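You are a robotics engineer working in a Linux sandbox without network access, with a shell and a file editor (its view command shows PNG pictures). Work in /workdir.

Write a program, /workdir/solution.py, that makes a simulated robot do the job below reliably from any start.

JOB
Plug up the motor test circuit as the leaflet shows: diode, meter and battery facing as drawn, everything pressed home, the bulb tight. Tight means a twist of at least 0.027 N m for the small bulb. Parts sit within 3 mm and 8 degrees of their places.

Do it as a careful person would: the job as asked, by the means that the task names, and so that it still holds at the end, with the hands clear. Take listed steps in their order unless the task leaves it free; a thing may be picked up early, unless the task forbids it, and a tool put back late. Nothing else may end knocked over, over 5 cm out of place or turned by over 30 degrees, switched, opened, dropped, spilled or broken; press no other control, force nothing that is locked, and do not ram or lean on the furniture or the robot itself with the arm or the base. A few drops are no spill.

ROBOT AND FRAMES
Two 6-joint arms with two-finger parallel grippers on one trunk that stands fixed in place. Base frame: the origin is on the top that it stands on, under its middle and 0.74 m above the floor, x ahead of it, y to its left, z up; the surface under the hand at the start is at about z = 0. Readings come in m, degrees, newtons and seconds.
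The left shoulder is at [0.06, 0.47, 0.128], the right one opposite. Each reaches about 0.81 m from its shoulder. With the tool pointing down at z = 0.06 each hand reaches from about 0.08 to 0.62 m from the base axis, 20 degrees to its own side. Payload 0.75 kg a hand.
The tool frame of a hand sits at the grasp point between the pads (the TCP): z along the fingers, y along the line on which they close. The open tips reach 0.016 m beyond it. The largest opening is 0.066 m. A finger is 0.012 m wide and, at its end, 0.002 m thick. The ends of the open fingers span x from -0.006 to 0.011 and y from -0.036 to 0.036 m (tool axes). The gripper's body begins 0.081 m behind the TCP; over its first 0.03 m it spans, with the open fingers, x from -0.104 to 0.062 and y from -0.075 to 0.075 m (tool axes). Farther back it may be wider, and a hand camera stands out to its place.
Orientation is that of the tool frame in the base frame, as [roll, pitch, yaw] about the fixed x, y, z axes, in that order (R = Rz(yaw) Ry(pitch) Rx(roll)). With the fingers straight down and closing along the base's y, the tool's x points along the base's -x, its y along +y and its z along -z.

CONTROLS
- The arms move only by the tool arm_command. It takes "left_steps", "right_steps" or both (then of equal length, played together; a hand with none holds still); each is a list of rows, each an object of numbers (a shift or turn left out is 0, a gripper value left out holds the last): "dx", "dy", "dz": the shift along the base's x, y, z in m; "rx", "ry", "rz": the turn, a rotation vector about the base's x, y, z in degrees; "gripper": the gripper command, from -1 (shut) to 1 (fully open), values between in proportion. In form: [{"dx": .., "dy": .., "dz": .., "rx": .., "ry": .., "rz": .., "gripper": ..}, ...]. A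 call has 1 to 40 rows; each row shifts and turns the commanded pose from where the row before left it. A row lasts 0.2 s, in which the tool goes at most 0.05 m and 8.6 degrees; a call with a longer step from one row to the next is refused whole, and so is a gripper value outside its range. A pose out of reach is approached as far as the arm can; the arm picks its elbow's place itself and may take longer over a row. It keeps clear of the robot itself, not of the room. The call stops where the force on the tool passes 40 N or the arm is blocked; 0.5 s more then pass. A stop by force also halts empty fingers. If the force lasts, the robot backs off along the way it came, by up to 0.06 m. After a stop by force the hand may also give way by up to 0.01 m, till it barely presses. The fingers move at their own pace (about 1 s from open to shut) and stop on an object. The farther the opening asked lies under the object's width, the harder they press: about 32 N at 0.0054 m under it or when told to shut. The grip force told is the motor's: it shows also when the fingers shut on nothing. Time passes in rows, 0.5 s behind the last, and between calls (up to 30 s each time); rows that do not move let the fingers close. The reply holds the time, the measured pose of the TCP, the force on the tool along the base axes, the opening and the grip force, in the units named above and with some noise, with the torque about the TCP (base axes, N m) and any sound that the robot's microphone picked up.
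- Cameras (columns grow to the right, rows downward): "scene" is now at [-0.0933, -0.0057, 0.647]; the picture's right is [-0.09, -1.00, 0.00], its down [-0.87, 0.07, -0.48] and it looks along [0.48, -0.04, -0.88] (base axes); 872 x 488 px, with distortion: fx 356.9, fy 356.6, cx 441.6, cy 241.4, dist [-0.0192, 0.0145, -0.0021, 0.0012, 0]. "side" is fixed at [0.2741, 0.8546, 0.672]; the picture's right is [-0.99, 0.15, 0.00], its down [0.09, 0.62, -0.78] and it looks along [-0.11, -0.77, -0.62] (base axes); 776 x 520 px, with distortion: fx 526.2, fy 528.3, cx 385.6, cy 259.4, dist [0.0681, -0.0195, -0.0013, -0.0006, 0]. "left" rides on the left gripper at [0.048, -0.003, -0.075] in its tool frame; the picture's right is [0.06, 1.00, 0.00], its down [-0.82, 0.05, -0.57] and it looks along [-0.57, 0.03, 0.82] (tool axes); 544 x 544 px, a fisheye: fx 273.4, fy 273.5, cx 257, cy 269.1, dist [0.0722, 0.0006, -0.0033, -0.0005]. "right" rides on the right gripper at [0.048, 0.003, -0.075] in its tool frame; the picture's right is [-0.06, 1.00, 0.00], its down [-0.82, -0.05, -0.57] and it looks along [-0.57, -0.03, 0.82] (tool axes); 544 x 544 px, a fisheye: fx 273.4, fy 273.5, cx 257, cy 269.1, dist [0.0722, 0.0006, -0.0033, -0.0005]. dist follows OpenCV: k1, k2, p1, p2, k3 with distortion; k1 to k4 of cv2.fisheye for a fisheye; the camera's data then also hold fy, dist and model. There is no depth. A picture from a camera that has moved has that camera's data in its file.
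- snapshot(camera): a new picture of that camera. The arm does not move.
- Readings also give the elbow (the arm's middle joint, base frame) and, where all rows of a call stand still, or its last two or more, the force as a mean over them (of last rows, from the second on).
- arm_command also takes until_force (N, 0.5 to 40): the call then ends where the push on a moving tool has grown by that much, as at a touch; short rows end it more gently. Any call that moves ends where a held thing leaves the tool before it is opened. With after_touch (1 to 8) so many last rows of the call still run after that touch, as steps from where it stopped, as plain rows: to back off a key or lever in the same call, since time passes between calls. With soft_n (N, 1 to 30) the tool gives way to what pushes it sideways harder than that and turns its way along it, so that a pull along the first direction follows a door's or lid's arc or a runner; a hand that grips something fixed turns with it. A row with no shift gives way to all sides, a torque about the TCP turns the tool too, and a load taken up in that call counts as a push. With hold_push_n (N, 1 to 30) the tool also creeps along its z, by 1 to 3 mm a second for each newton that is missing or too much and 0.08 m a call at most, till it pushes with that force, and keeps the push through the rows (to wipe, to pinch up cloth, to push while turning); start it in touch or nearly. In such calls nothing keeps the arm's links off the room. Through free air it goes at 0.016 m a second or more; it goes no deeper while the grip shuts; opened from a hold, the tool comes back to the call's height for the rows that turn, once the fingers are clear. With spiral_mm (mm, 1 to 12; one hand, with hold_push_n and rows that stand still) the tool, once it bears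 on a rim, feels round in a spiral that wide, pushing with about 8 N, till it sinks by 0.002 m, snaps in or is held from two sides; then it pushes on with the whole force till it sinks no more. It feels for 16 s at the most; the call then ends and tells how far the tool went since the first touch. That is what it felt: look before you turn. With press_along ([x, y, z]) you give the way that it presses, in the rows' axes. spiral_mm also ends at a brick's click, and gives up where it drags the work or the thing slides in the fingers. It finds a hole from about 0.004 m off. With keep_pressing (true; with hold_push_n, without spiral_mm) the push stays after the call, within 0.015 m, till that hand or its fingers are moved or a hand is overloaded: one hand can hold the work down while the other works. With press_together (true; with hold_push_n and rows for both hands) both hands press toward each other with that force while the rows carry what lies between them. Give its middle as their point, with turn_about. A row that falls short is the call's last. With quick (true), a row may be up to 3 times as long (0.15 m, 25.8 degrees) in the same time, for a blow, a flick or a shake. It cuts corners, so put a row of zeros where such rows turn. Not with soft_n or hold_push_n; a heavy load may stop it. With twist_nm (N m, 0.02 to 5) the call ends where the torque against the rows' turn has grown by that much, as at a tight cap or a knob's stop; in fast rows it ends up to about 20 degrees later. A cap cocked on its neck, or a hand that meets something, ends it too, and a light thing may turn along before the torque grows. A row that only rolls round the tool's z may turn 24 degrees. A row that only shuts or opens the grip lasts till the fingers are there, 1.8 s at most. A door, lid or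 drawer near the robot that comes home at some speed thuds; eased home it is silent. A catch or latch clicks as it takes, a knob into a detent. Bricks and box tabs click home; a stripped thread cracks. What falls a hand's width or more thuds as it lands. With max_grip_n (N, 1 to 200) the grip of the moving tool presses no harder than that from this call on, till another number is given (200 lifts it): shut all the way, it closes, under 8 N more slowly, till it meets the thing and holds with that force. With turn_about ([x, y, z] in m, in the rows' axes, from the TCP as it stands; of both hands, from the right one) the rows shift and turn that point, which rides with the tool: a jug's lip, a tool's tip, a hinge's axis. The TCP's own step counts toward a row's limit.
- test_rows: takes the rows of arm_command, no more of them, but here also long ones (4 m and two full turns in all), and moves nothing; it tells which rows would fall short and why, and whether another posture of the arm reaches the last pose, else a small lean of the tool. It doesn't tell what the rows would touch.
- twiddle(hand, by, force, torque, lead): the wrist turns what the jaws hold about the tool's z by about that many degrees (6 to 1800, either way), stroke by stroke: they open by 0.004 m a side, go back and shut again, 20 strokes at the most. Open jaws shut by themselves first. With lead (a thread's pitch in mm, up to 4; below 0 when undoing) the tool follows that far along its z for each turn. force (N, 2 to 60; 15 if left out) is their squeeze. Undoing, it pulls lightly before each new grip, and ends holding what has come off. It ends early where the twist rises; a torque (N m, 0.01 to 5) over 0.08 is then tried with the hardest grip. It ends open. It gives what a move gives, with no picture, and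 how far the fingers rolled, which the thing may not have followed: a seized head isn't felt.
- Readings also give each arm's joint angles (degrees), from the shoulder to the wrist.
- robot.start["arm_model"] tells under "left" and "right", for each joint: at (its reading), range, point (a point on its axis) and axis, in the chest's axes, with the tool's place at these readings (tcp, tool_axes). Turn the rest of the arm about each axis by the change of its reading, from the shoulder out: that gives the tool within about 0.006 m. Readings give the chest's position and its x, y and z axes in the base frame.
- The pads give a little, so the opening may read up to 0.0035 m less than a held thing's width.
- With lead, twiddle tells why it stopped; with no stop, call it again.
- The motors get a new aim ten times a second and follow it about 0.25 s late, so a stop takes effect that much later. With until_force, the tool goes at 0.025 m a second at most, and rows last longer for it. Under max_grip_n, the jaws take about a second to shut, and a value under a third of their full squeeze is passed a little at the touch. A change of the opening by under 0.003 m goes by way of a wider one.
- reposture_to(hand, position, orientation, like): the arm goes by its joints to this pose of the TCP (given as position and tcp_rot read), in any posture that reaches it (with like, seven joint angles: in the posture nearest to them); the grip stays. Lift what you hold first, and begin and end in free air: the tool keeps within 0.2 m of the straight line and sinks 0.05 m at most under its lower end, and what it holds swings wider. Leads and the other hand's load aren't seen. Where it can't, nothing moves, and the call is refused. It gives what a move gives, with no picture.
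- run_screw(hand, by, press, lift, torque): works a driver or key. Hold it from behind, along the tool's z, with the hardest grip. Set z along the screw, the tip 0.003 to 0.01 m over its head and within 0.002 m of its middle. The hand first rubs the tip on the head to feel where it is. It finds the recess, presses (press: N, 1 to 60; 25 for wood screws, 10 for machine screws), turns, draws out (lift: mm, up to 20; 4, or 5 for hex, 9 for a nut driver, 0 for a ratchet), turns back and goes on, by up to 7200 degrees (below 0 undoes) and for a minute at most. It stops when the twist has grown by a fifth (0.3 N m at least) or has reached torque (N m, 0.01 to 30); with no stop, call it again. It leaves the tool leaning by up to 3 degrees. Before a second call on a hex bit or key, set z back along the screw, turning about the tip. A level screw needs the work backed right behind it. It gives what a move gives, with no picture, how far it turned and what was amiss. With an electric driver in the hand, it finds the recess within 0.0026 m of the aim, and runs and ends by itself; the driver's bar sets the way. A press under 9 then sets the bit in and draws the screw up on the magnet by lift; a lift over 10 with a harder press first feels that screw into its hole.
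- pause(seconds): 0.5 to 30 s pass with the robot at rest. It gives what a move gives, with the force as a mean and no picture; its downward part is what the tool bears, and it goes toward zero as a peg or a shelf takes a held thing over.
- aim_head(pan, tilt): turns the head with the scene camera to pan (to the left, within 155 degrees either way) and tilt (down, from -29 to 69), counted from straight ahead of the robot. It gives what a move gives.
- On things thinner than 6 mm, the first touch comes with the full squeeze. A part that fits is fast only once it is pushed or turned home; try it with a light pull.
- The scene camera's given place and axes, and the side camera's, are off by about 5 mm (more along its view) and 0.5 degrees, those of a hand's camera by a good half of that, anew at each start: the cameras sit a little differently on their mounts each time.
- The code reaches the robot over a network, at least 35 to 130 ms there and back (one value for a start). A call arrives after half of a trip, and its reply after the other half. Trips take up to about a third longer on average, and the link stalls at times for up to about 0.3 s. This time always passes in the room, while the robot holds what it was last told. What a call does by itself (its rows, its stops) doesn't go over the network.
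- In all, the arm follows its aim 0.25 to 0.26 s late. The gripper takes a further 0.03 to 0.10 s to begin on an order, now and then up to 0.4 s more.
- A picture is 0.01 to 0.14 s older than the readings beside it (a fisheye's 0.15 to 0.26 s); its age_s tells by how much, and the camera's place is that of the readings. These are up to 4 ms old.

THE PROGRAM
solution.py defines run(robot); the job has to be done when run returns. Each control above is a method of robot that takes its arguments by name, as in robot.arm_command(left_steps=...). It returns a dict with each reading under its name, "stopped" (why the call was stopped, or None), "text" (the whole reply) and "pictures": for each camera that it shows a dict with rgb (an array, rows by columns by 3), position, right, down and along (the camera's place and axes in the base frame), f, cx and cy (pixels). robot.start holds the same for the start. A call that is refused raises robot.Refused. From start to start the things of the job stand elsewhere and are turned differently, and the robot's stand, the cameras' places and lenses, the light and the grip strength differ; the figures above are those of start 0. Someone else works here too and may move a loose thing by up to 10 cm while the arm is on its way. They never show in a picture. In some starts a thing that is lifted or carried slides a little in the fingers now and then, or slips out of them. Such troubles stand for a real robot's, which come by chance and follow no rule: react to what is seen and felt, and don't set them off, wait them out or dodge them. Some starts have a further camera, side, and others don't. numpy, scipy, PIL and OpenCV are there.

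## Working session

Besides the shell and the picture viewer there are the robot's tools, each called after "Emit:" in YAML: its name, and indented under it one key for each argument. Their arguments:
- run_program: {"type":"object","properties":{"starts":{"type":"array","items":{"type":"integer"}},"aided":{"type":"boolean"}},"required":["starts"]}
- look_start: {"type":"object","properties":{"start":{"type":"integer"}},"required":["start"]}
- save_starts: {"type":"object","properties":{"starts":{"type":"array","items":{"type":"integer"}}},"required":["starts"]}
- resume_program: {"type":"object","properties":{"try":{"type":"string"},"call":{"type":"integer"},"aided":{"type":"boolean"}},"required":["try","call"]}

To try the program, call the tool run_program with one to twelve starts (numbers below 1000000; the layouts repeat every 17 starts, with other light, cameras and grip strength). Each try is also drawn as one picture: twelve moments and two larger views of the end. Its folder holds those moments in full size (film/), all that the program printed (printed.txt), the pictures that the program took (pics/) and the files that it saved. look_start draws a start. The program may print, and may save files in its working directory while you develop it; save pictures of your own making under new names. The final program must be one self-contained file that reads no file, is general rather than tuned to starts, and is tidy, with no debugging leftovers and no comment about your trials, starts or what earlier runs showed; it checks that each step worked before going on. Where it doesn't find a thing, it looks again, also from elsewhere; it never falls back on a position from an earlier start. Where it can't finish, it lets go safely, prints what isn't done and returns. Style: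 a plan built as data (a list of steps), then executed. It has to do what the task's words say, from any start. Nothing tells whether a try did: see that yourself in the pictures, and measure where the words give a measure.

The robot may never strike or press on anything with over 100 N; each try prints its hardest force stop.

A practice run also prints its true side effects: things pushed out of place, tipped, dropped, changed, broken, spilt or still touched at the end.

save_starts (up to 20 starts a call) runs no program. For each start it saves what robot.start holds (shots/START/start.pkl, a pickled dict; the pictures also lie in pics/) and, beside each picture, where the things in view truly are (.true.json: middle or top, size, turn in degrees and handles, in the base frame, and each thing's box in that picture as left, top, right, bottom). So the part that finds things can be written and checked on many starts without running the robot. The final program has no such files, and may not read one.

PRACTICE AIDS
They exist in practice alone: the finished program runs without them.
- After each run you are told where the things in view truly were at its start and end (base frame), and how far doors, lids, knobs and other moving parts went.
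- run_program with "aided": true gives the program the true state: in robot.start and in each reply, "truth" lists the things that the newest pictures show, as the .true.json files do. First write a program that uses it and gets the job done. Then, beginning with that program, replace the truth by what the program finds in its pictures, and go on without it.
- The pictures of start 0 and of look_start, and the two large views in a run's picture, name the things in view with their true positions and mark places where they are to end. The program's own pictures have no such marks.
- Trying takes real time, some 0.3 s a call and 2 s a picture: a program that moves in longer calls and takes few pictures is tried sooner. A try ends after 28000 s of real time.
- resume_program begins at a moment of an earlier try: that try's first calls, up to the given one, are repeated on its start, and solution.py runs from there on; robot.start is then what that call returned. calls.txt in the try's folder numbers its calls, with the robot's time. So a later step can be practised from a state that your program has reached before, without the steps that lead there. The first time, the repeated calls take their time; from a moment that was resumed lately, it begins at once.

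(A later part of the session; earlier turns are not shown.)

```bash
cd /workdir/dev; cat src/58_survey* src/60_space* src/70_grasp*
```

```text
# ---------------------------------------------------------------- finding parts

class Survey:
    """Pictures of the table laid flat on it and blended, to pick out the spots that have a part's colour."""
    PITCH = 2 * MM

    def __init__(self, views):
        self.views = views
        self.points = level_grid(-0.02 * X, 0.3, 0.58, self.PITCH)
        shape = self.points.shape[:2]
        floors = np.max([top * (FIXTURE.gaps(self.points[::2, ::2] + (top - MM) * Z) < 0) for top in (12 * MM, BOARD_TOP)], 0)
        self.points[..., 2] = cv2.blur(cv2.resize(floors, shape[::-1]), (5, 5)) + 14 * MM
        total, weights = np.zeros(self.points.shape), np.zeros(shape)
        for view in views:
            sight = view.eye - self.points
            sharpness = view.focus[0] * sight[..., 2] ** 2 / np.linalg.norm(sight, axis=-1) ** 3
            weight = view.grid_shows(self.points, 4) * sharpness ** 3
            total += weight[..., None] * view.colours(self.points)
            weights += weight
        self.seen = weights > 0
        self.tone = tones(total / (weights[..., None] + 1))
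        self.usual = commonness(self.tone, self.seen)

    def spots(self, kind):
        """Points that look like the part from afar, each with a score, the likeliest first."""
        odds = colour_odds(self.tone, self.usual, kind.colour)
        odds = cv2.GaussianBlur(np.float32(np.maximum(odds + 1, 0) * self.seen), (0, 0), 1)
        filled = cv2.morphologyEx(odds, cv2.MORPH_CLOSE, np.ones((5, 5)))
        span = round((2 * kind.body.radius + 25 * MM) / self.PITCH)
        large = np.maximum(*[cv2.morphologyEx(filled, cv2.MORPH_OPEN, np.ones(bar)) for bar in ((1, span), (span, 1))])
        scores = cv2.GaussianBlur(np.maximum(odds - large, 0), (0, 0), 0.3 * kind.girth / self.PITCH)
        peaks = (scores >= cv2.dilate(scores, np.ones((11, 11)))) & (scores > 0.05)
        order = np.argsort(-scores[peaks])
        return self.points[peaks][order], scores[peaks][order]

    def likeness(self, kind, point):
        """How well the two best views of a point agree with the part lying there."""
        views = [view for view in self.views if view.shows(level_grid(point, 0.015, 0.015, 0.015)[::2, ::2].reshape(-1, 3)).all()]
        views.sort(key=lambda view: np.linalg.norm(view.eye - point) / view.focus[0] / unit(view.eye - point)[2] ** 0.5)
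        return Search(kind, views[:2], point, FIXTURE).resting_poses(np.arange(-12, 13, 3) * MM)[2].max() if views else 0.0

    def leads(self, kind, taken):
        """The points outside the taken solid at which the part may lie, and a score for each."""
        points, scores = self.spots(kind)
        free = (taken.gaps(points) > 4 * MM) & (taken.gaps(points * [1, 1, 0] + 4 * MM * Z) > -3 * MM)
        free &= scores > 0.15 * scores[free].max(initial=0)
        most = 20 if kind.symmetry else 45
        return [(point, self.likeness(kind, point) + 25 * score) for point, score in zip(points[free][:most], scores[free])]


# ---------------------------------------------------------------- getting about

# No loose part reaches above this level; the hands travel over it.
CLUTTER = Body(box(3000, 3000, -100, 66))
DOWN = about(Y, np.pi)


@dataclass(eq=False)
class Part:
    """A part and its pose: on the bench or, while it is held, in the tool's frame.

    With it go the views that it was measured in, the log odds that it does not face the other way,
    its pose in the hand when it was last known to move there, and whether it has snapped home.
    """
    kind: Kind
    place: np.ndarray
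    views: list = field(default_factory=list)
    sureness: float = 0.0
    anchor: np.ndarray = None
    home: bool = False

    @property
    def core(self):
        return apply(self.place, self.kind.core)

    @property
    def solid(self):
        return self.kind.body.at(self.place)


def parking(arm):
    return arm.base @ shift([0.27, -0.5 * arm.side, 0.28]) @ DOWN


class Space:
    """What stands on the bench, and ways for the arms that keep clear of it."""

    def __init__(self, rig, stand):
        self.rig = rig
        self.furniture = joined([BACKDROP, STANDS.at(stand)])
        self.loose, self.seated, self.errand = [], [], None
        self.dice = np.random.default_rng(0)

    def obstacles(self, without=()):
        return joined([FIXTURE, self.furniture, *[p.solid for p in self.loose + self.seated if p not in without]])

    def taken(self):
        """The room that is known to be taken up by something other than the bench."""
        return joined([self.furniture, *[part.solid for part in self.loose + self.seated]])

    def ground(self):
        return joined([FIXTURE, *[part.solid for part in self.seated]])

    def lying(self, kind):
        return [part for part in self.loose if part.kind is kind]

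    def skyline(self):
        return joined([CLUTTER, self.furniture, *[part.solid for part in self.seated]])

    def raised(self, arm, q):
        """These joint angles, or those that lift the hand straight up out of the clutter."""
        lift = CLUTTER.corners[:, 2].max() + 22 * MM - arm.cloud(q)[:, 2].min()
        return arm.joints_for(shift(lift * Z) @ arm.tool_at(q)) if lift > 5 * MM else q

    def way(self, arm, goal):
        """Joint angles through which the arm gets to the goal, or None."""
        other = self.rig.other(arm)
        hazards = ((self.skyline(), 15 * MM), (other.solid(other.q), 45 * MM))
        last = arm.joints_for(goal)
        start, end = self.raised(arm, arm.q), self.raised(arm, last)

        def pinch(corners):
            """By how much a way lacks the berth due to the hazards; less is due near its ends."""
            cloud = arm.cloud(np.vstack([np.linspace(a, b, 14) for a, b in zip(corners, corners[1:])]))
            gone = np.r_[0, np.cumsum(np.linalg.norm(np.diff(cloud, axis=0), axis=-1).max(1))]
            lack = 0
            for solid, berth in hazards:
                gaps = np.array([solid.near(points.mean(0), 0.55).gaps(points).min() for points in cloud])
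                ends = np.minimum(gaps[0] + 0.1 * gone, gaps[-1] + 0.1 * (gone[-1] - gone))
                lack = max(lack, np.max(np.minimum(berth, ends - 2 * MM) - gaps) * 15 * MM / berth)
            return lack

        detours = self.dice.normal(size=(60, 6)) * np.linspace(0.05, 0.6, 60)[:, None] * [1, 0.6, 0.6, 1, 0.6, 1]
        middles = [[]] + [[arm.joints_for(shift(lift * Z) @ arm.tool_at(q)) for q in (start, end)] for lift in (0.04, 0.09)]
        least, best = 7 * MM, None
        for middle in middles + [[q] for q in np.clip((start + end) / 2 + detours, LOWEST, HIGHEST)]:
            if least > 0 and all(np.all((q >= LOWEST) & (q <= HIGHEST)) for q in middle):
                lack = pinch([start, *middle, end])
                if lack < least:
                    least, best = lack, [arm.q, start, *middle, end, last]
        return best and [b for a, b in zip(best, best[1:]) if b is not a]

    def travel(self, arm, goal):
        other, self.errand = self.rig.other(arm), (arm, goal)
        if not other.load and min(arm.side * (other.tool - tool)[1, 3] for tool in (arm.tool, goal)) < 0.3:
            self.park(other)
        corners = self.way(arm, goal)
        if not corners:
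            raise Setback(f"no free way for the {arm.hand} arm")
        self.rig.follow(arm, corners)

    def park(self, arm):
        corners = self.way(arm, parking(arm)) if distance(arm.tool, parking(arm)) > 0.05 else None
        if corners:
            self.rig.follow(arm, corners)

    def viewpoints(self, arm, point):
        """Two tool poses, soon reached, from which the hand's camera sees the point from different sides."""
        leans = [np.eye(4), *about(X, [-0.3, 0.3]), *about(Y, [-0.5, -0.3, 0.25, 0.45])]
        tools = shift(point) @ products(about(Z, np.arange(12) * 30 * DEG), DOWN, leans, shift([-0.005, 0, -0.075]))
        lowest = apply(tools, finger_cloud(WIDEST)[::8])[..., 2].min(1)
        tools = shift(np.maximum(0.086 - lowest, 0)[:, None] * Z) @ tools
        obstacles = joined([self.furniture, *[part.solid for part in self.seated]])
        q = arm.joints_for(tools)
        eyes = (tools @ arm.eye)[:, :3, 3]
        hidden = [joined([FIXTURE, obstacles]).hits(eye, point[None], 4 * MM).min() < 0.85 for eye in eyes]
        costs = arm.strain(tools) + 2.0 * np.array(hidden) + 1.5 * (1 - unit(eyes - point)[:, 2])
        costs[obstacles.gaps(apply(tools, hand_cloud(WIDEST)[::4])).min(1) < 18 * MM] = np.inf
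        apart = np.arccos(np.clip(unit(eyes - point) @ unit(eyes - point).T, -1, 1))
        total = (costs + 0.15 * np.abs(q - arm.q).max(1))[:, None] + costs + 0.3 * np.abs(q[:, None] - q).max(2) \
            + 6 * np.maximum(36 * DEG - apart, 0)
        i, j = np.unravel_index(total.argmin(), total.shape)
        return total[i, j], [tools[i], tools[j]]

    def awkwardness(self, arm, tools):
        return arm.strain(tools) + tightness(self.furniture.gaps(apply(tools, PALM.cloud[::9])).min(1), 10 * MM, 30 * MM)

    def free_spot(self, arm, attitude):
        """A pose with this lean of the tool, over a level and empty spot that is easy to get at, and the spot's height."""
        grid, obstacles = level_grid(-0.05 * X, 0.2, 0.5, 5 * MM), self.obstacles()
        free = [np.array([obstacles.gaps(row + z * MM * Z) > 0 for row in grid]) for z in (6, 16, 26)]
        on_mat = np.array([FIXTURE.gaps(row + 6 * MM * Z) < 0 for row in grid])
        room = np.max([cv2.distanceTransform(np.uint8(floor & free[1] & free[2]), cv2.DIST_L2, 5) * 5 * MM
                       for floor in (free[0], on_mat)], 0)
        grid[..., 2] = 12 * MM * on_mat
        room, spots = np.minimum(room[4:-4:3, 4:-4:3], 55 * MM).ravel(), grid[4:-4:3, 4:-4:3].reshape(-1, 3)
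        yaws, options = about(Z, np.arange(8) * 45 * DEG), []
        for i in np.flatnonzero(room >= room.max() - 20 * MM):
            grips = products(shift(spots[i] + 0.02 * Z), yaws, DOWN, about(Y, [-0.5, 0, 0.5]))
            tools = products(shift(spots[i] + 0.1 * Z), yaws, pose(attitude[:3, :3]))
            costs = arm.strain(tools) + self.awkwardness(arm, shift(-0.08 * Z) @ tools)
            cost = costs.min() + np.minimum(self.awkwardness(arm, grips), 4).mean() - room[i] / (10 * MM)
            options.append((cost, tools[costs.argmin()], spots[i, 2]))
        return min(options, key=lambda option: option[0])[1:]

    def way_out(self, arm, part, tool):
        """The level shift by which a part, drawn along by the tool in this pose, gains most room."""
        moves = about(Z, np.arange(16) * 22.5 * DEG)[:, :3, 0] * 35 * MM
        points, walls = apply(part.place, part.kind.body.cloud[::3]), self.obstacles([part]).beside(part.core)
        gaps = [np.minimum(walls.gaps(points + share * moves[:, None]).min(1), 25 * MM) for share in (0.3, 0.6, 1)]
        return moves[np.argmin(np.minimum(self.awkwardness(arm, shift(moves) @ tool), 9) - np.mean(gaps, 0) / (4 * MM))]


# ---------------------------------------------------------------- grasps and routes

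PAD = lattice(np.arange(-8, 18.1, 1.0), [0], np.arange(-10, 15.6, 1.5)) * MM
PAD_DEPTH = -np.max((PAD + 0.2 * MM * Y) @ FINGERS[1].normals[:6].T - FINGERS[1].levels[:6], 1, initial=-1,
                    where=np.abs(FINGERS[1].normals[:6, 1]) < 0.5)
PAD, PAD_DEPTH = PAD[PAD_DEPTH > 0], PAD_DEPTH[PAD_DEPTH > 0]
PASS_COST = 2.0
PASS_GAPE = 5 * MM
LEAST_SPLAY = 55 * DEG


@dataclass(eq=False)
class Grasp:
    """The tool's pose in the part's frame, the width held, the middle of the contact and a cost."""
    tool: np.ndarray
    width: float
    contact: np.ndarray
    cost: float = 0.0


@dataclass(eq=False)
class Hold:
    """An arm's grasp on a part in a given pose, and how far each finger opens from the part there."""
    arm: Arm
    grasp: Grasp
    place: np.ndarray
    gape: float = PASS_GAPE
    cost: float = 0.0

    @property
    def tool(self):
        return self.place @ self.grasp.tool

    @property
    def worth(self):
        return self.cost + self.grasp.cost

    @property
    def opening(self):
        return min(self.grasp.width + 2 * self.gape, WIDEST)


def piece_grasps(kind, piece, closing):
    """The grasps that close on one piece of a part along one direction."""
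    solid = Body(piece)
    width = np.ptp(solid.corners @ closing)
    sideways = np.sum(np.abs(solid.normals @ closing) > 0.99) and np.ptp(solid.corners[:, 0]) > 20 * MM
    offsets = lattice([-5, 0, 5] if sideways else [-4, 0, 4], [0], [-7.5, -5, -2.5, 0, 3]) * MM - (TIP - 6 * MM * Z)
    facing = pose(axes_from(-Z if abs(closing[2]) < 0.5 else Y, closing), solid.middle)
    tools = products(facing, about(Y, np.arange(24) * 15 * DEG), about(Z, [0, np.pi]), shift(offsets))
    touching = np.maximum(*[solid.gaps(apply(tools, PAD + side * (width / 2 - 0.2 * MM) * Y)) for side in (-1, 1)]) < 0
    others = [Body(other).cloud[::3] for other in kind.body.pieces if other is not piece and np.ptp(other.rings[..., 2]) > MM]
    gaps = np.ones(len(tools))
    for opening in (width, width + 2 * PASS_GAPE) if others else ():
        gaps = np.minimum(gaps, finger_solid(opening).gaps(apply(inverse(tools), np.vstack(others))).min(1))
    grasps = []
    for tool, touches, gap in zip(tools, touching, gaps):
        if touches.any() and PAD_DEPTH[touches].max() > 3 * MM and gap > 1.4 * MM:
            middle = PAD[touches].mean(0)
            spread = np.linalg.norm(PAD[touches] - middle, axis=1).mean()
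            cost = 2 * max(1 - PAD_DEPTH[touches].max() / (7 * MM), 0) + max(1 - spread / (5.5 * MM), 0) \
                + np.linalg.norm(apply(tool, middle) - kind.core) / (30 * MM) + 0.5 * max(1 - gap / (4 * MM), 0)
            grasps.append(Grasp(tool, width, apply(tool, middle), cost + 0.5 * abs(closing[2])))
    return grasps


def propeller_grasps():
    """Grasps from above, with one finger on the tip of a blade and the other in the notch between the other two."""
    tip, notch = 34.4 * MM, 15 * MM
    grasps = []
    for bearing, depth, lean in itertools.product((0, 120, 240), (-1.5, 1.4), (0, -15, 15, -30, 30)):
        middle = about(Z, bearing * DEG) @ shift([(tip - notch) / 2, 0, depth * MM])
        tools = products(middle, about(Z, [np.pi / 2, -np.pi / 2]), DOWN, about(Y, lean * DEG), shift(-TIP))
        grasps += [Grasp(tool, tip + notch, middle[:3, 3] + (3.75 - depth) * MM * Z, (depth > 0) + abs(lean) / 30) for tool in tools]
    return grasps


def presses_of(kind):
    """The poses of the tool, given as grasps, in which both fingertips bear on the part's shoulders."""
    span, height = np.multiply(SHOULDERS[kind], MM)
    tools = products(shift(height * Z), about(Z, [np.pi / 2, -np.pi / 2]), DOWN, about(Y, np.arange(-2, 3) * 12 * DEG), shift(-TIP))
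    return [Grasp(tool, span, height * Z) for tool in tools]


def touches_of(part):
    """The poses of the tool, given as grasps, in which the shut fingertips rest on a part as it lies."""
    top = part.core + (1 - part.solid.hits(part.core + Z, part.core[None]).min()) * Z
    leans = [*about(Y, np.arange(-2, 3) * 15 * DEG), *about(X, np.array([-42, -30, 30, 42]) * DEG)]
    tools = products(shift(top), about(Z, np.arange(12) * 30 * DEG), DOWN, leans, shift(-TIP))
    return [Grasp(inverse(part.place) @ tool, 0, part.kind.core) for tool in tools]


@cache
def grasps_of(kind):
    if kind is PROPELLER:
        return propeller_grasps()
    closings = [X, Y, Z] if kind.symmetry else list(about(Z, np.arange(6) * 30 * DEG)[:, :3, 0])
    stout = [piece for piece in kind.body.pieces if np.ptp(piece.rings, axis=(0, 1)).min() > 8 * MM]
    return [grasp for piece in stout for closing in closings for grasp in piece_grasps(kind, piece, closing)]


def tightness(gaps, least, ample):
    """A cost that is nil for ample gaps, grows as they narrow and is infinite under the least."""
    return np.where(gaps < least, np.inf, 2.5 * np.clip((ample - gaps) / (ample - least), 0, 1) ** 2)


def bench_holds(arms, grasps, places, obstacles, most_lean=50 * DEG):
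    """The holds, cheapest first, with which a part can be taken from or left at one of the places."""
    obstacles = obstacles.near(places[0][:3, 3], 0.25)
    close = obstacles.near(places[0][:3, 3], 0.1)
    gapes = np.array([0, 2.5, 4, 6.5]) * MM
    holds, known = [], {}

    def room(tool, width):
        """How tight it is for the hand in this pose, and how far its fingers can gape."""
        cost = tightness(obstacles.gaps(apply(tool, PALM.cloud[::3])).min(), 5 * MM, 20 * MM)
        if np.isinf(cost) or close.gaps(apply(tool, FINGERS[1].corners + width / 2 * Y)).min() < 0:
            return np.inf, 0
        gaps = np.minimum.accumulate([close.gaps(apply(tool, finger_cloud(width + 2 * gape))).min() for gape in gapes])
        costs = tightness(gaps[1:], 1.2 * MM, 5 * MM) + [1.0, 0.3, 0]
        return cost + costs.min(), gapes[1 + costs.argmin()]

    for place in places:
        tools = place @ np.array([grasp.tool for grasp in grasps])
        upright = np.flatnonzero(-tools[:, 2, 2] > np.cos(most_lean))
        tools = tools[upright]
        strains = [np.max([arm.strain(t) for t in (tools, shift(0.04 * Z) @ tools, tools @ shift(-0.045 * Z))], 0) for arm in arms]
        for i in np.flatnonzero(np.isfinite(strains).any(0)):
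            grasp, tool = grasps[upright[i]], tools[i]
            key = tuple(np.round(np.r_[tool[:3].ravel(), grasp.width], 4))
            cost, gape = known[key] = known.get(key) or room(tool, grasp.width)
            cost += 1.2 * (np.arccos(min(-tool[2, 2], 1)) / (45 * DEG)) ** 2
            holds += [Hold(arm, grasp, place, gape, cost + strain[i]) for arm, strain in zip(arms, strains)]
    return sorted((hold for hold in holds if np.isfinite(hold.cost)), key=lambda hold: hold.worth)


def passing_costs(grasp, others):
    """How tight it is for a hand with this grasp and a hand with each of the others on the same part."""
    relative = inverse(grasp.tool) @ np.array([other.tool for other in others])
    widths = np.array([other.width for other in others])
    gaps = np.where(relative[:, 2, 2] < np.cos(LEAST_SPLAY), 1.0, -1.0)
    for width in set(widths):
        for extra, points in ((0, 9), (2 * PASS_GAPE, 2), (0, 2)):
            these = (widths == width) & (gaps > 2 * MM)
            for own, other, matrices in ((grasp.width, width, relative[these]), (width, grasp.width, inverse(relative[these]))):
                cloud = np.vstack([finger_cloud(other + extra)[::points], PALM.cloud[::3 * points]])
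                found = hand_solid(own + extra).gaps(apply(matrices, cloud))
                found[:, -len(PALM.cloud[::3 * points]):] -= 4 * MM
                gaps[these] = np.minimum(gaps[these], found.min(1, initial=1))
    return tightness(gaps, 2 * MM, 7 * MM)


MEETINGS = products(shift(lattice([-0.06, -0.01], [0], [0.19, 0.25])), about(Z, np.arange(-2, 3) * 18 * DEG),
                    about(X, np.arange(-2, 3) * 18 * DEG), about(Y, np.arange(24) * 15 * DEG))


def meeting(giver, held, taker, taken, skyline):
    """The cost and the part's pose of the best place for passing it from one grasp to the other."""
    left, right = (held, taken) if giver.hand == "left" else (taken, held)
    across = right.tool[:3, 2] - left.tool[:3, 2]
    frame = pose(axes_from(across, left.tool[:3, 2] + 0.01 * left.tool[:3, 0]), held.contact) @ about(X, np.pi / 2)
    places = MEETINGS @ inverse(frame)
    costs = np.zeros(len(places))
    for arm, grasp in ((giver, held), (taker, taken)):
        tools = places @ grasp.tool
        costs += np.maximum(arm.strain(tools), arm.strain(tools @ shift(-0.07 * Z)))
        costs += 0.25 * (1 + tools[:, 2, 2]) + 0.04 * np.abs(arm.joints_for(tools)[:, 3:]).sum(1)
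    for i in np.argsort(costs)[:40]:
        tools = [places[i] @ grasp.tool @ shift(-back * Z) for grasp in (held, taken) for back in (0, 0.07)]
        if np.isfinite(costs[i]) and skyline.gaps(apply(np.array(tools), hand_cloud(WIDEST)[::4])).min() > 15 * MM:
            return costs[i], places[i]
    return np.inf, None


def varied(holds, count):
    """The cheapest of the holds, with those that are much like a cheaper one set back."""
    ups = np.array([hold.grasp.tool[2, :3] for hold in holds[:1500]])
    widths = np.array([hold.grasp.width for hold in holds[:1500]])
    alike_ones = np.tril((ups @ ups.T > np.cos(10 * DEG)) & (np.abs(widths[:, None] - widths) < MM), -1).sum(1)
    return [holds[i] for i in np.argsort([hold.worth for hold in holds[:1500]] + 0.5 * np.sqrt(alike_ones))[:count]]


def single_passes(firsts, lasts):
    """Chains with one pass, each given as its cost, its start, the grasps taken over and its end."""
    lasts = list({hold.grasp: hold for hold in lasts[::-1]}.values())[::-1]
    for a in varied(firsts, 24):
        facing = [b for b in lasts if a.grasp.tool[:3, 2] @ b.grasp.tool[:3, 2] < np.cos(LEAST_SPLAY)][:150]
        if facing:
            costs = passing_costs(a.grasp, [b.grasp for b in facing]) + [b.worth for b in facing]
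            yield from ((a.worth + PASS_COST + costs[i], a, [facing[i].grasp], facing[i]) for i in np.argsort(costs)[:2])


def double_passes(kind, firsts, lasts):
    """Chains in which the other hand holds the part while the first takes a new grasp."""
    middles = sorted(grasps_of(kind), key=lambda grasp: grasp.cost)[:700]
    firsts, lasts = varied(firsts, 6), varied(lasts, 6)
    tight = {hold: passing_costs(hold.grasp, middles) for hold in firsts + lasts}
    for a, b in itertools.product(firsts, lasts):
        costs = tight[a] + tight[b] + [grasp.cost for grasp in middles]
        yield a.worth + b.worth + 2 * PASS_COST + costs.min(), a, [middles[costs.argmin()], b.grasp], b


def cheapest_route(kind, arms, starts, ends, skyline):
    """Holds that take a part from one of the starts to one of the ends, passing it twice at the most.

    The first is the start and the last the end; those between are where the other hand takes over.
    """
    finishes = {(hold.arm, hold.grasp): hold for hold in ends[::-1]}
    routes = [(a.worth + finishes[a.arm, a.grasp].cost, [a, finishes[a.arm, a.grasp]])
              for a in starts if (a.arm, a.grasp) in finishes] + [(np.inf, None)]
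    for passes in (1, 2):
        chains, best = [], min(cost for cost, _ in routes)
        for arm in arms:
            firsts = [a for a in starts if a.arm is arm]
            lasts = [b for b in ends if (b.arm is arm) == (passes == 2)]
            if firsts and lasts and firsts[0].worth + lasts[0].worth + passes * (PASS_COST + 0.5) < best:
                chains += single_passes(firsts, lasts) if passes == 1 else double_passes(kind, firsts, lasts)
        for cost, start, grasps, end in sorted((c for c in chains if c[0] < best), key=lambda chain: chain[0])[:14]:
            route = [start]
            for grasp in grasps:
                giver = route[-1].arm
                taker = arms[giver is arms[0]]
                more, place = meeting(giver, route[-1].grasp, taker, grasp, skyline)
                route.append(Hold(taker, grasp, place))
                cost += more
            if np.isfinite(cost):
                routes.append((cost, route + [end]))
    return min(routes, key=lambda route: route[0])
```

```bash
cd /workdir/dev; cat src/75_scout*  src/90_plan*
```

```text
# ---------------------------------------------------------------- looking about

# For the left hand: the tool's place in mm, and its turns about x, y and z in degrees.
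BOARD_VIEWS = [(20, 80, 160, 0, 0, 0), (-20, 70, 130, 0, 0, -80), (0, 50, 130, 0, 0, -150),
               (-30, 40, 150, -50, 0, -90), (-20, 110, 140, 10, -25, -30), (30, 110, 140, 0, 25, 0)]
TABLE_VIEWS = [(80, 250, 170, 0, 0, 0), (80, 400, 170, 0, 0, 0), (-80, 360, 170, 0, 0, 0),
               (-100, 180, 170, 0, 0, 0), (-150, 110, 170, 0, 15, -60)]
HEAD_AIMS = [(0, 62), (20, 55), (-20, 55), (0, 45)]


def believable(fit, doubt=0):
    return fit.score > 30 + min(doubt, 0) and fit.merit > 225 + doubt


def tally_near(spots, point):
    return min(sum(np.linalg.norm(point - spot) < 15 * MM for spot in spots), 3)


def squared_up(kind, place):
    """The same pose, but for a round part with its x axis level, and for the propeller with its blades' top side up."""
    if kind is PROPELLER and place[2, 2] < 0:
        return place @ shift(7.5 * MM * Z) @ about(X, np.pi)
    return place if kind.symmetry else place @ about(Z, np.arctan2(-place[2, 0], place[2, 1]))


class Scout:
    """Calibrates the arms on the board, finds the loose parts and measures how they lie.

    Duds are the spots at which it made out no part; letdowns those at which a part was gone when the hand came.
    """

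    def __init__(self, rig):
        self.rig, self.survey = rig, None
        self.duds, self.letdowns = [], []
        for arm in rig.arms:
            rig.follow(arm, [arm.joints_for(parking(arm))])
        benches = (find_board(self.head_view(*aim)) for aim in HEAD_AIMS)
        bench = next((bench for bench in benches if bench is not None), None)
        if bench is None:
            raise Setback("the board is not to be seen")
        self.stand = inverse(bench)
        self.space = Space(rig, self.stand)
        calibrations = [Calibration(arm, self.stand) for arm in rig.arms]
        self.survey = Survey([view for c in calibrations for view in self.calibrate(c)] + [self.overview()])

    def head_view(self, pan, tilt):
        """A view from the head, with the camera's pose in the robot's base frame."""
        self.rig.call("aim_head", pan=pan, tilt=tilt)
        picture = self.rig.robot.snapshot(camera="scene")["pictures"]["scene"]
        return View(picture, given_camera(picture), [200] * 3, slack=8 * MM)

    def overview(self):
        view = self.head_view(*HEAD_AIMS[0])
        view.camera, view.blockers = self.stand @ view.camera, [arm.solid(arm.q) for arm in self.rig.arms]
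        view.white = np.float32(np.median(board_white(view), 0))
        return view

    def tour(self, arm, stops, offset=0 * Z):
        """Gives a view from each of the stops that the arm can get to."""
        for x, y, z, roll, pitch, yaw in stops:
            tool = shift(np.array([x, -arm.side * y, z]) * MM + offset) @ about(X, -arm.side * roll * DEG) \
                @ about(Y, pitch * DEG) @ about(Z, -arm.side * yaw * DEG) @ DOWN
            if np.isfinite(arm.strain(tool)):
                with suppress(Setback):
                    self.space.travel(arm, tool)
                    yield self.rig.look(arm, slack=2 * MM)

    def calibrate(self, calibration):
        """Calibrates an arm on the board's sockets; gives the views that it took of the board and the table."""
        arm, views = calibration.arm, []
        for view in self.tour(arm, BOARD_VIEWS):
            view, points, pixels = registered(roughly_registered(view), (8 * MM, 4 * MM, 1.5 * MM), 30 * WOBBLE)
            if len(points) >= 6:
                calibration.add(arm.q, view, points, pixels)
                views.append(view)
        if len(views) < 3:
            raise Setback(f"the {arm.hand} camera does not make out the board")
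        arm.white = np.median(np.vstack([board_white(view) for view in views]), 0)
        for view in views:
            view.white = np.float32(arm.white)
        calibration.add(None, placed(views[0], arm.eye), *spot_fingertips(arm, views))
        for view in self.tour(arm, TABLE_VIEWS):
            view, points, pixels = registered(view, (5 * MM, 1.5 * MM), 6 * WOBBLE)
            if len(points) >= 4:
                calibration.add(arm.q, view, points, pixels)
            views.append(view)
        self.space.park(arm)
        return views

    def look_round(self, offset):
        """Surveys the whole table anew, from stops that are shifted by the offset."""
        views = []
        for arm in self.rig.arms:
            self.rig.spread(arm, WIDEST)
            views += self.tour(arm, BOARD_VIEWS[:1] + TABLE_VIEWS, offset)
            self.space.park(arm)
        self.survey = Survey(views + [self.overview()])

    def close_views(self, point):
        """Two close views of a point, by the arm that is best placed for it."""
        (cost, tools), arm = min(((self.space.viewpoints(arm, point), arm) for arm in self.rig.arms), key=lambda o: o[0][0])
        if not np.isfinite(cost):
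            raise Setback("no camera can be brought near")
        self.rig.spread(arm, WIDEST)
        views = []
        for tool in tools:
            self.space.travel(arm, tool)
            views.append(self.rig.look(arm))
        return views

    def inspect(self, kind, point, views, lenience=0):
        """Notes the part of this kind, or of its colour, that the views show near the point; on the board it shows less."""
        for view in views:
            view.blockers.append(self.space.ground().beside(point))
        fits = [(Search(k, views, point, self.space.ground()).best(), k) for k in KINDS if k.colour == kind.colour]
        fit, kind = max(fits, key=lambda found: found[0].score)
        part = Part(kind, squared_up(kind, fit.place), views)
        lenience += 50 * (FIXTURE.gaps(part.core * [1, 1, 0] + (BOARD_TOP - MM) * Z) < 0)
        if believable(fit, 15 * tally_near(self.letdowns, part.core) - lenience) and self.space.taken().gaps(part.core) > 0:
            self.space.loose.append(part)
        else:
            self.duds.append(point)

    def follow_leads(self, kind, count, survey, most, lenience=0):
        """Inspects the likeliest spots of a survey until so many loose parts of the kind are known."""
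        leads = survey.leads(kind, self.space.taken()) if len(self.space.lying(kind)) < count else []
        leads.sort(key=lambda lead: 25 * tally_near(self.duds + self.letdowns, lead[0]) - lead[1])
        for point, _ in leads[:count + most]:
            if len(self.space.lying(kind)) < count and self.space.taken().gaps(point) > 4 * MM:
                try:
                    self.inspect(kind, point, self.close_views(point), lenience)
                except Setback:
                    self.duds.append(point)

    def find(self, kind, count, last_seen):
        """Sees to it that so many loose parts of the kind are known: looks where one was last seen, then all round."""
        if len(self.space.lying(kind)) < count and last_seen is not None:
            point = last_seen * [1, 1, 0] + (max(floors_near(self.space.ground(), last_seen)) + 12 * MM) * Z
            with suppress(Setback):
                views = self.close_views(point)
                self.inspect(kind, point, views)
                self.follow_leads(kind, count, Survey(views), 0)
        for offset, lenience in (([0, 0, 0], 10), ([-0.04, 0.03, -0.02], 25), ([0.02, -0.05, 0.02], 40)):
            if len(self.space.lying(kind)) < count:
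                self.look_round(np.array(offset))
                self.follow_leads(kind, count, self.survey, 3, lenience)


# ---------------------------------------------------------------- the plan

ATTEMPTS = 12


@dataclass(eq=False)
class Step:
    """An action on a part over a socket; rows run from far to near and columns from left to right.

    The part ends at the level above the board, facing as given, a stroke below its first touch.
    The push is in newtons, the seek for its hole in millimetres and the twist in newton metres.
    """
    action: object
    kind: Kind
    row: int
    column: int
    facing: float = -90 * DEG
    level: float = 0.0
    stroke: float = 13.8 * MM
    push: float = 22
    seek: float = 3
    twist: float = 0.0

    @property
    def seats(self):
        """All the poses in which the part is in its place."""
        count = 12 if self.level else self.kind.symmetry
        return shift(SOCKETS[self.row, self.column] + self.level * Z) @ about(Z, self.facing + np.arange(count) * 2 * np.pi / count)

    def holds(self, arms, grasps, space):
        return bench_holds(arms, grasps, self.seats, space.obstacles())


SET_IN, SCREW_TIGHT, PRESS_HOME = Worker.set_in, Worker.screw_tight, Worker.press_home
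PLAN = [
    Step(SET_IN, LINK, 0, 3),
    Step(SET_IN, LINK, 1, 0),
    Step(SET_IN, LINK, 1, 3),
    Step(SET_IN, LINK, 2, 2),
    Step(SET_IN, DIODE, 0, 2, facing=90 * DEG),
    Step(SET_IN, RESISTOR, 1, 2),
    Step(SET_IN, METER, 0, 0),
    Step(SET_IN, HOLDER, 1, 1),
    Step(SET_IN, BULB, 1, 1, level=30 * MM, stroke=5.5 * MM, push=5),
    Step(SCREW_TIGHT, BULB, 1, 1, level=26 * MM, twist=0.06),
    Step(PRESS_HOME, HOLDER, 1, 1),
    Step(SET_IN, CONTROL, 2, 3),
    Step(SET_IN, FUSE, 2, 1),
    Step(SET_IN, KNOB, 2, 3, level=21 * MM, stroke=11 * MM, seek=2),
    Step(SET_IN, MOTOR, 0, 1),
    Step(SET_IN, PROPELLER, 0, 1, level=58 * MM, stroke=8 * MM, push=15, seek=2),
    Step(SET_IN, BATTERY, 2, 0),
]


def run(robot):
    rig, worker, to_do = Rig(robot), None, list(PLAN)
    try:
        scout = Scout(rig)
        worker = Worker(rig, scout)
        for kind in KINDS:
            scout.follow_leads(kind, sum(step.kind is kind and step.action is SET_IN for step in PLAN), scout.survey, 2)
        while to_do:
            worker.carry_out(to_do[0])
            to_do.pop(0)
    except Setback as setback:
        print(f"Giving up: {setback}. Not done: {', '.join(step.kind.name for step in to_do)}.")
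    try:
        for arm in rig.arms if worker else ():
            worker.lay_down(arm)
            worker.space.park(arm)
    except Setback as setback:
        print(f"The hands could not be taken clear: {setback}.")
```

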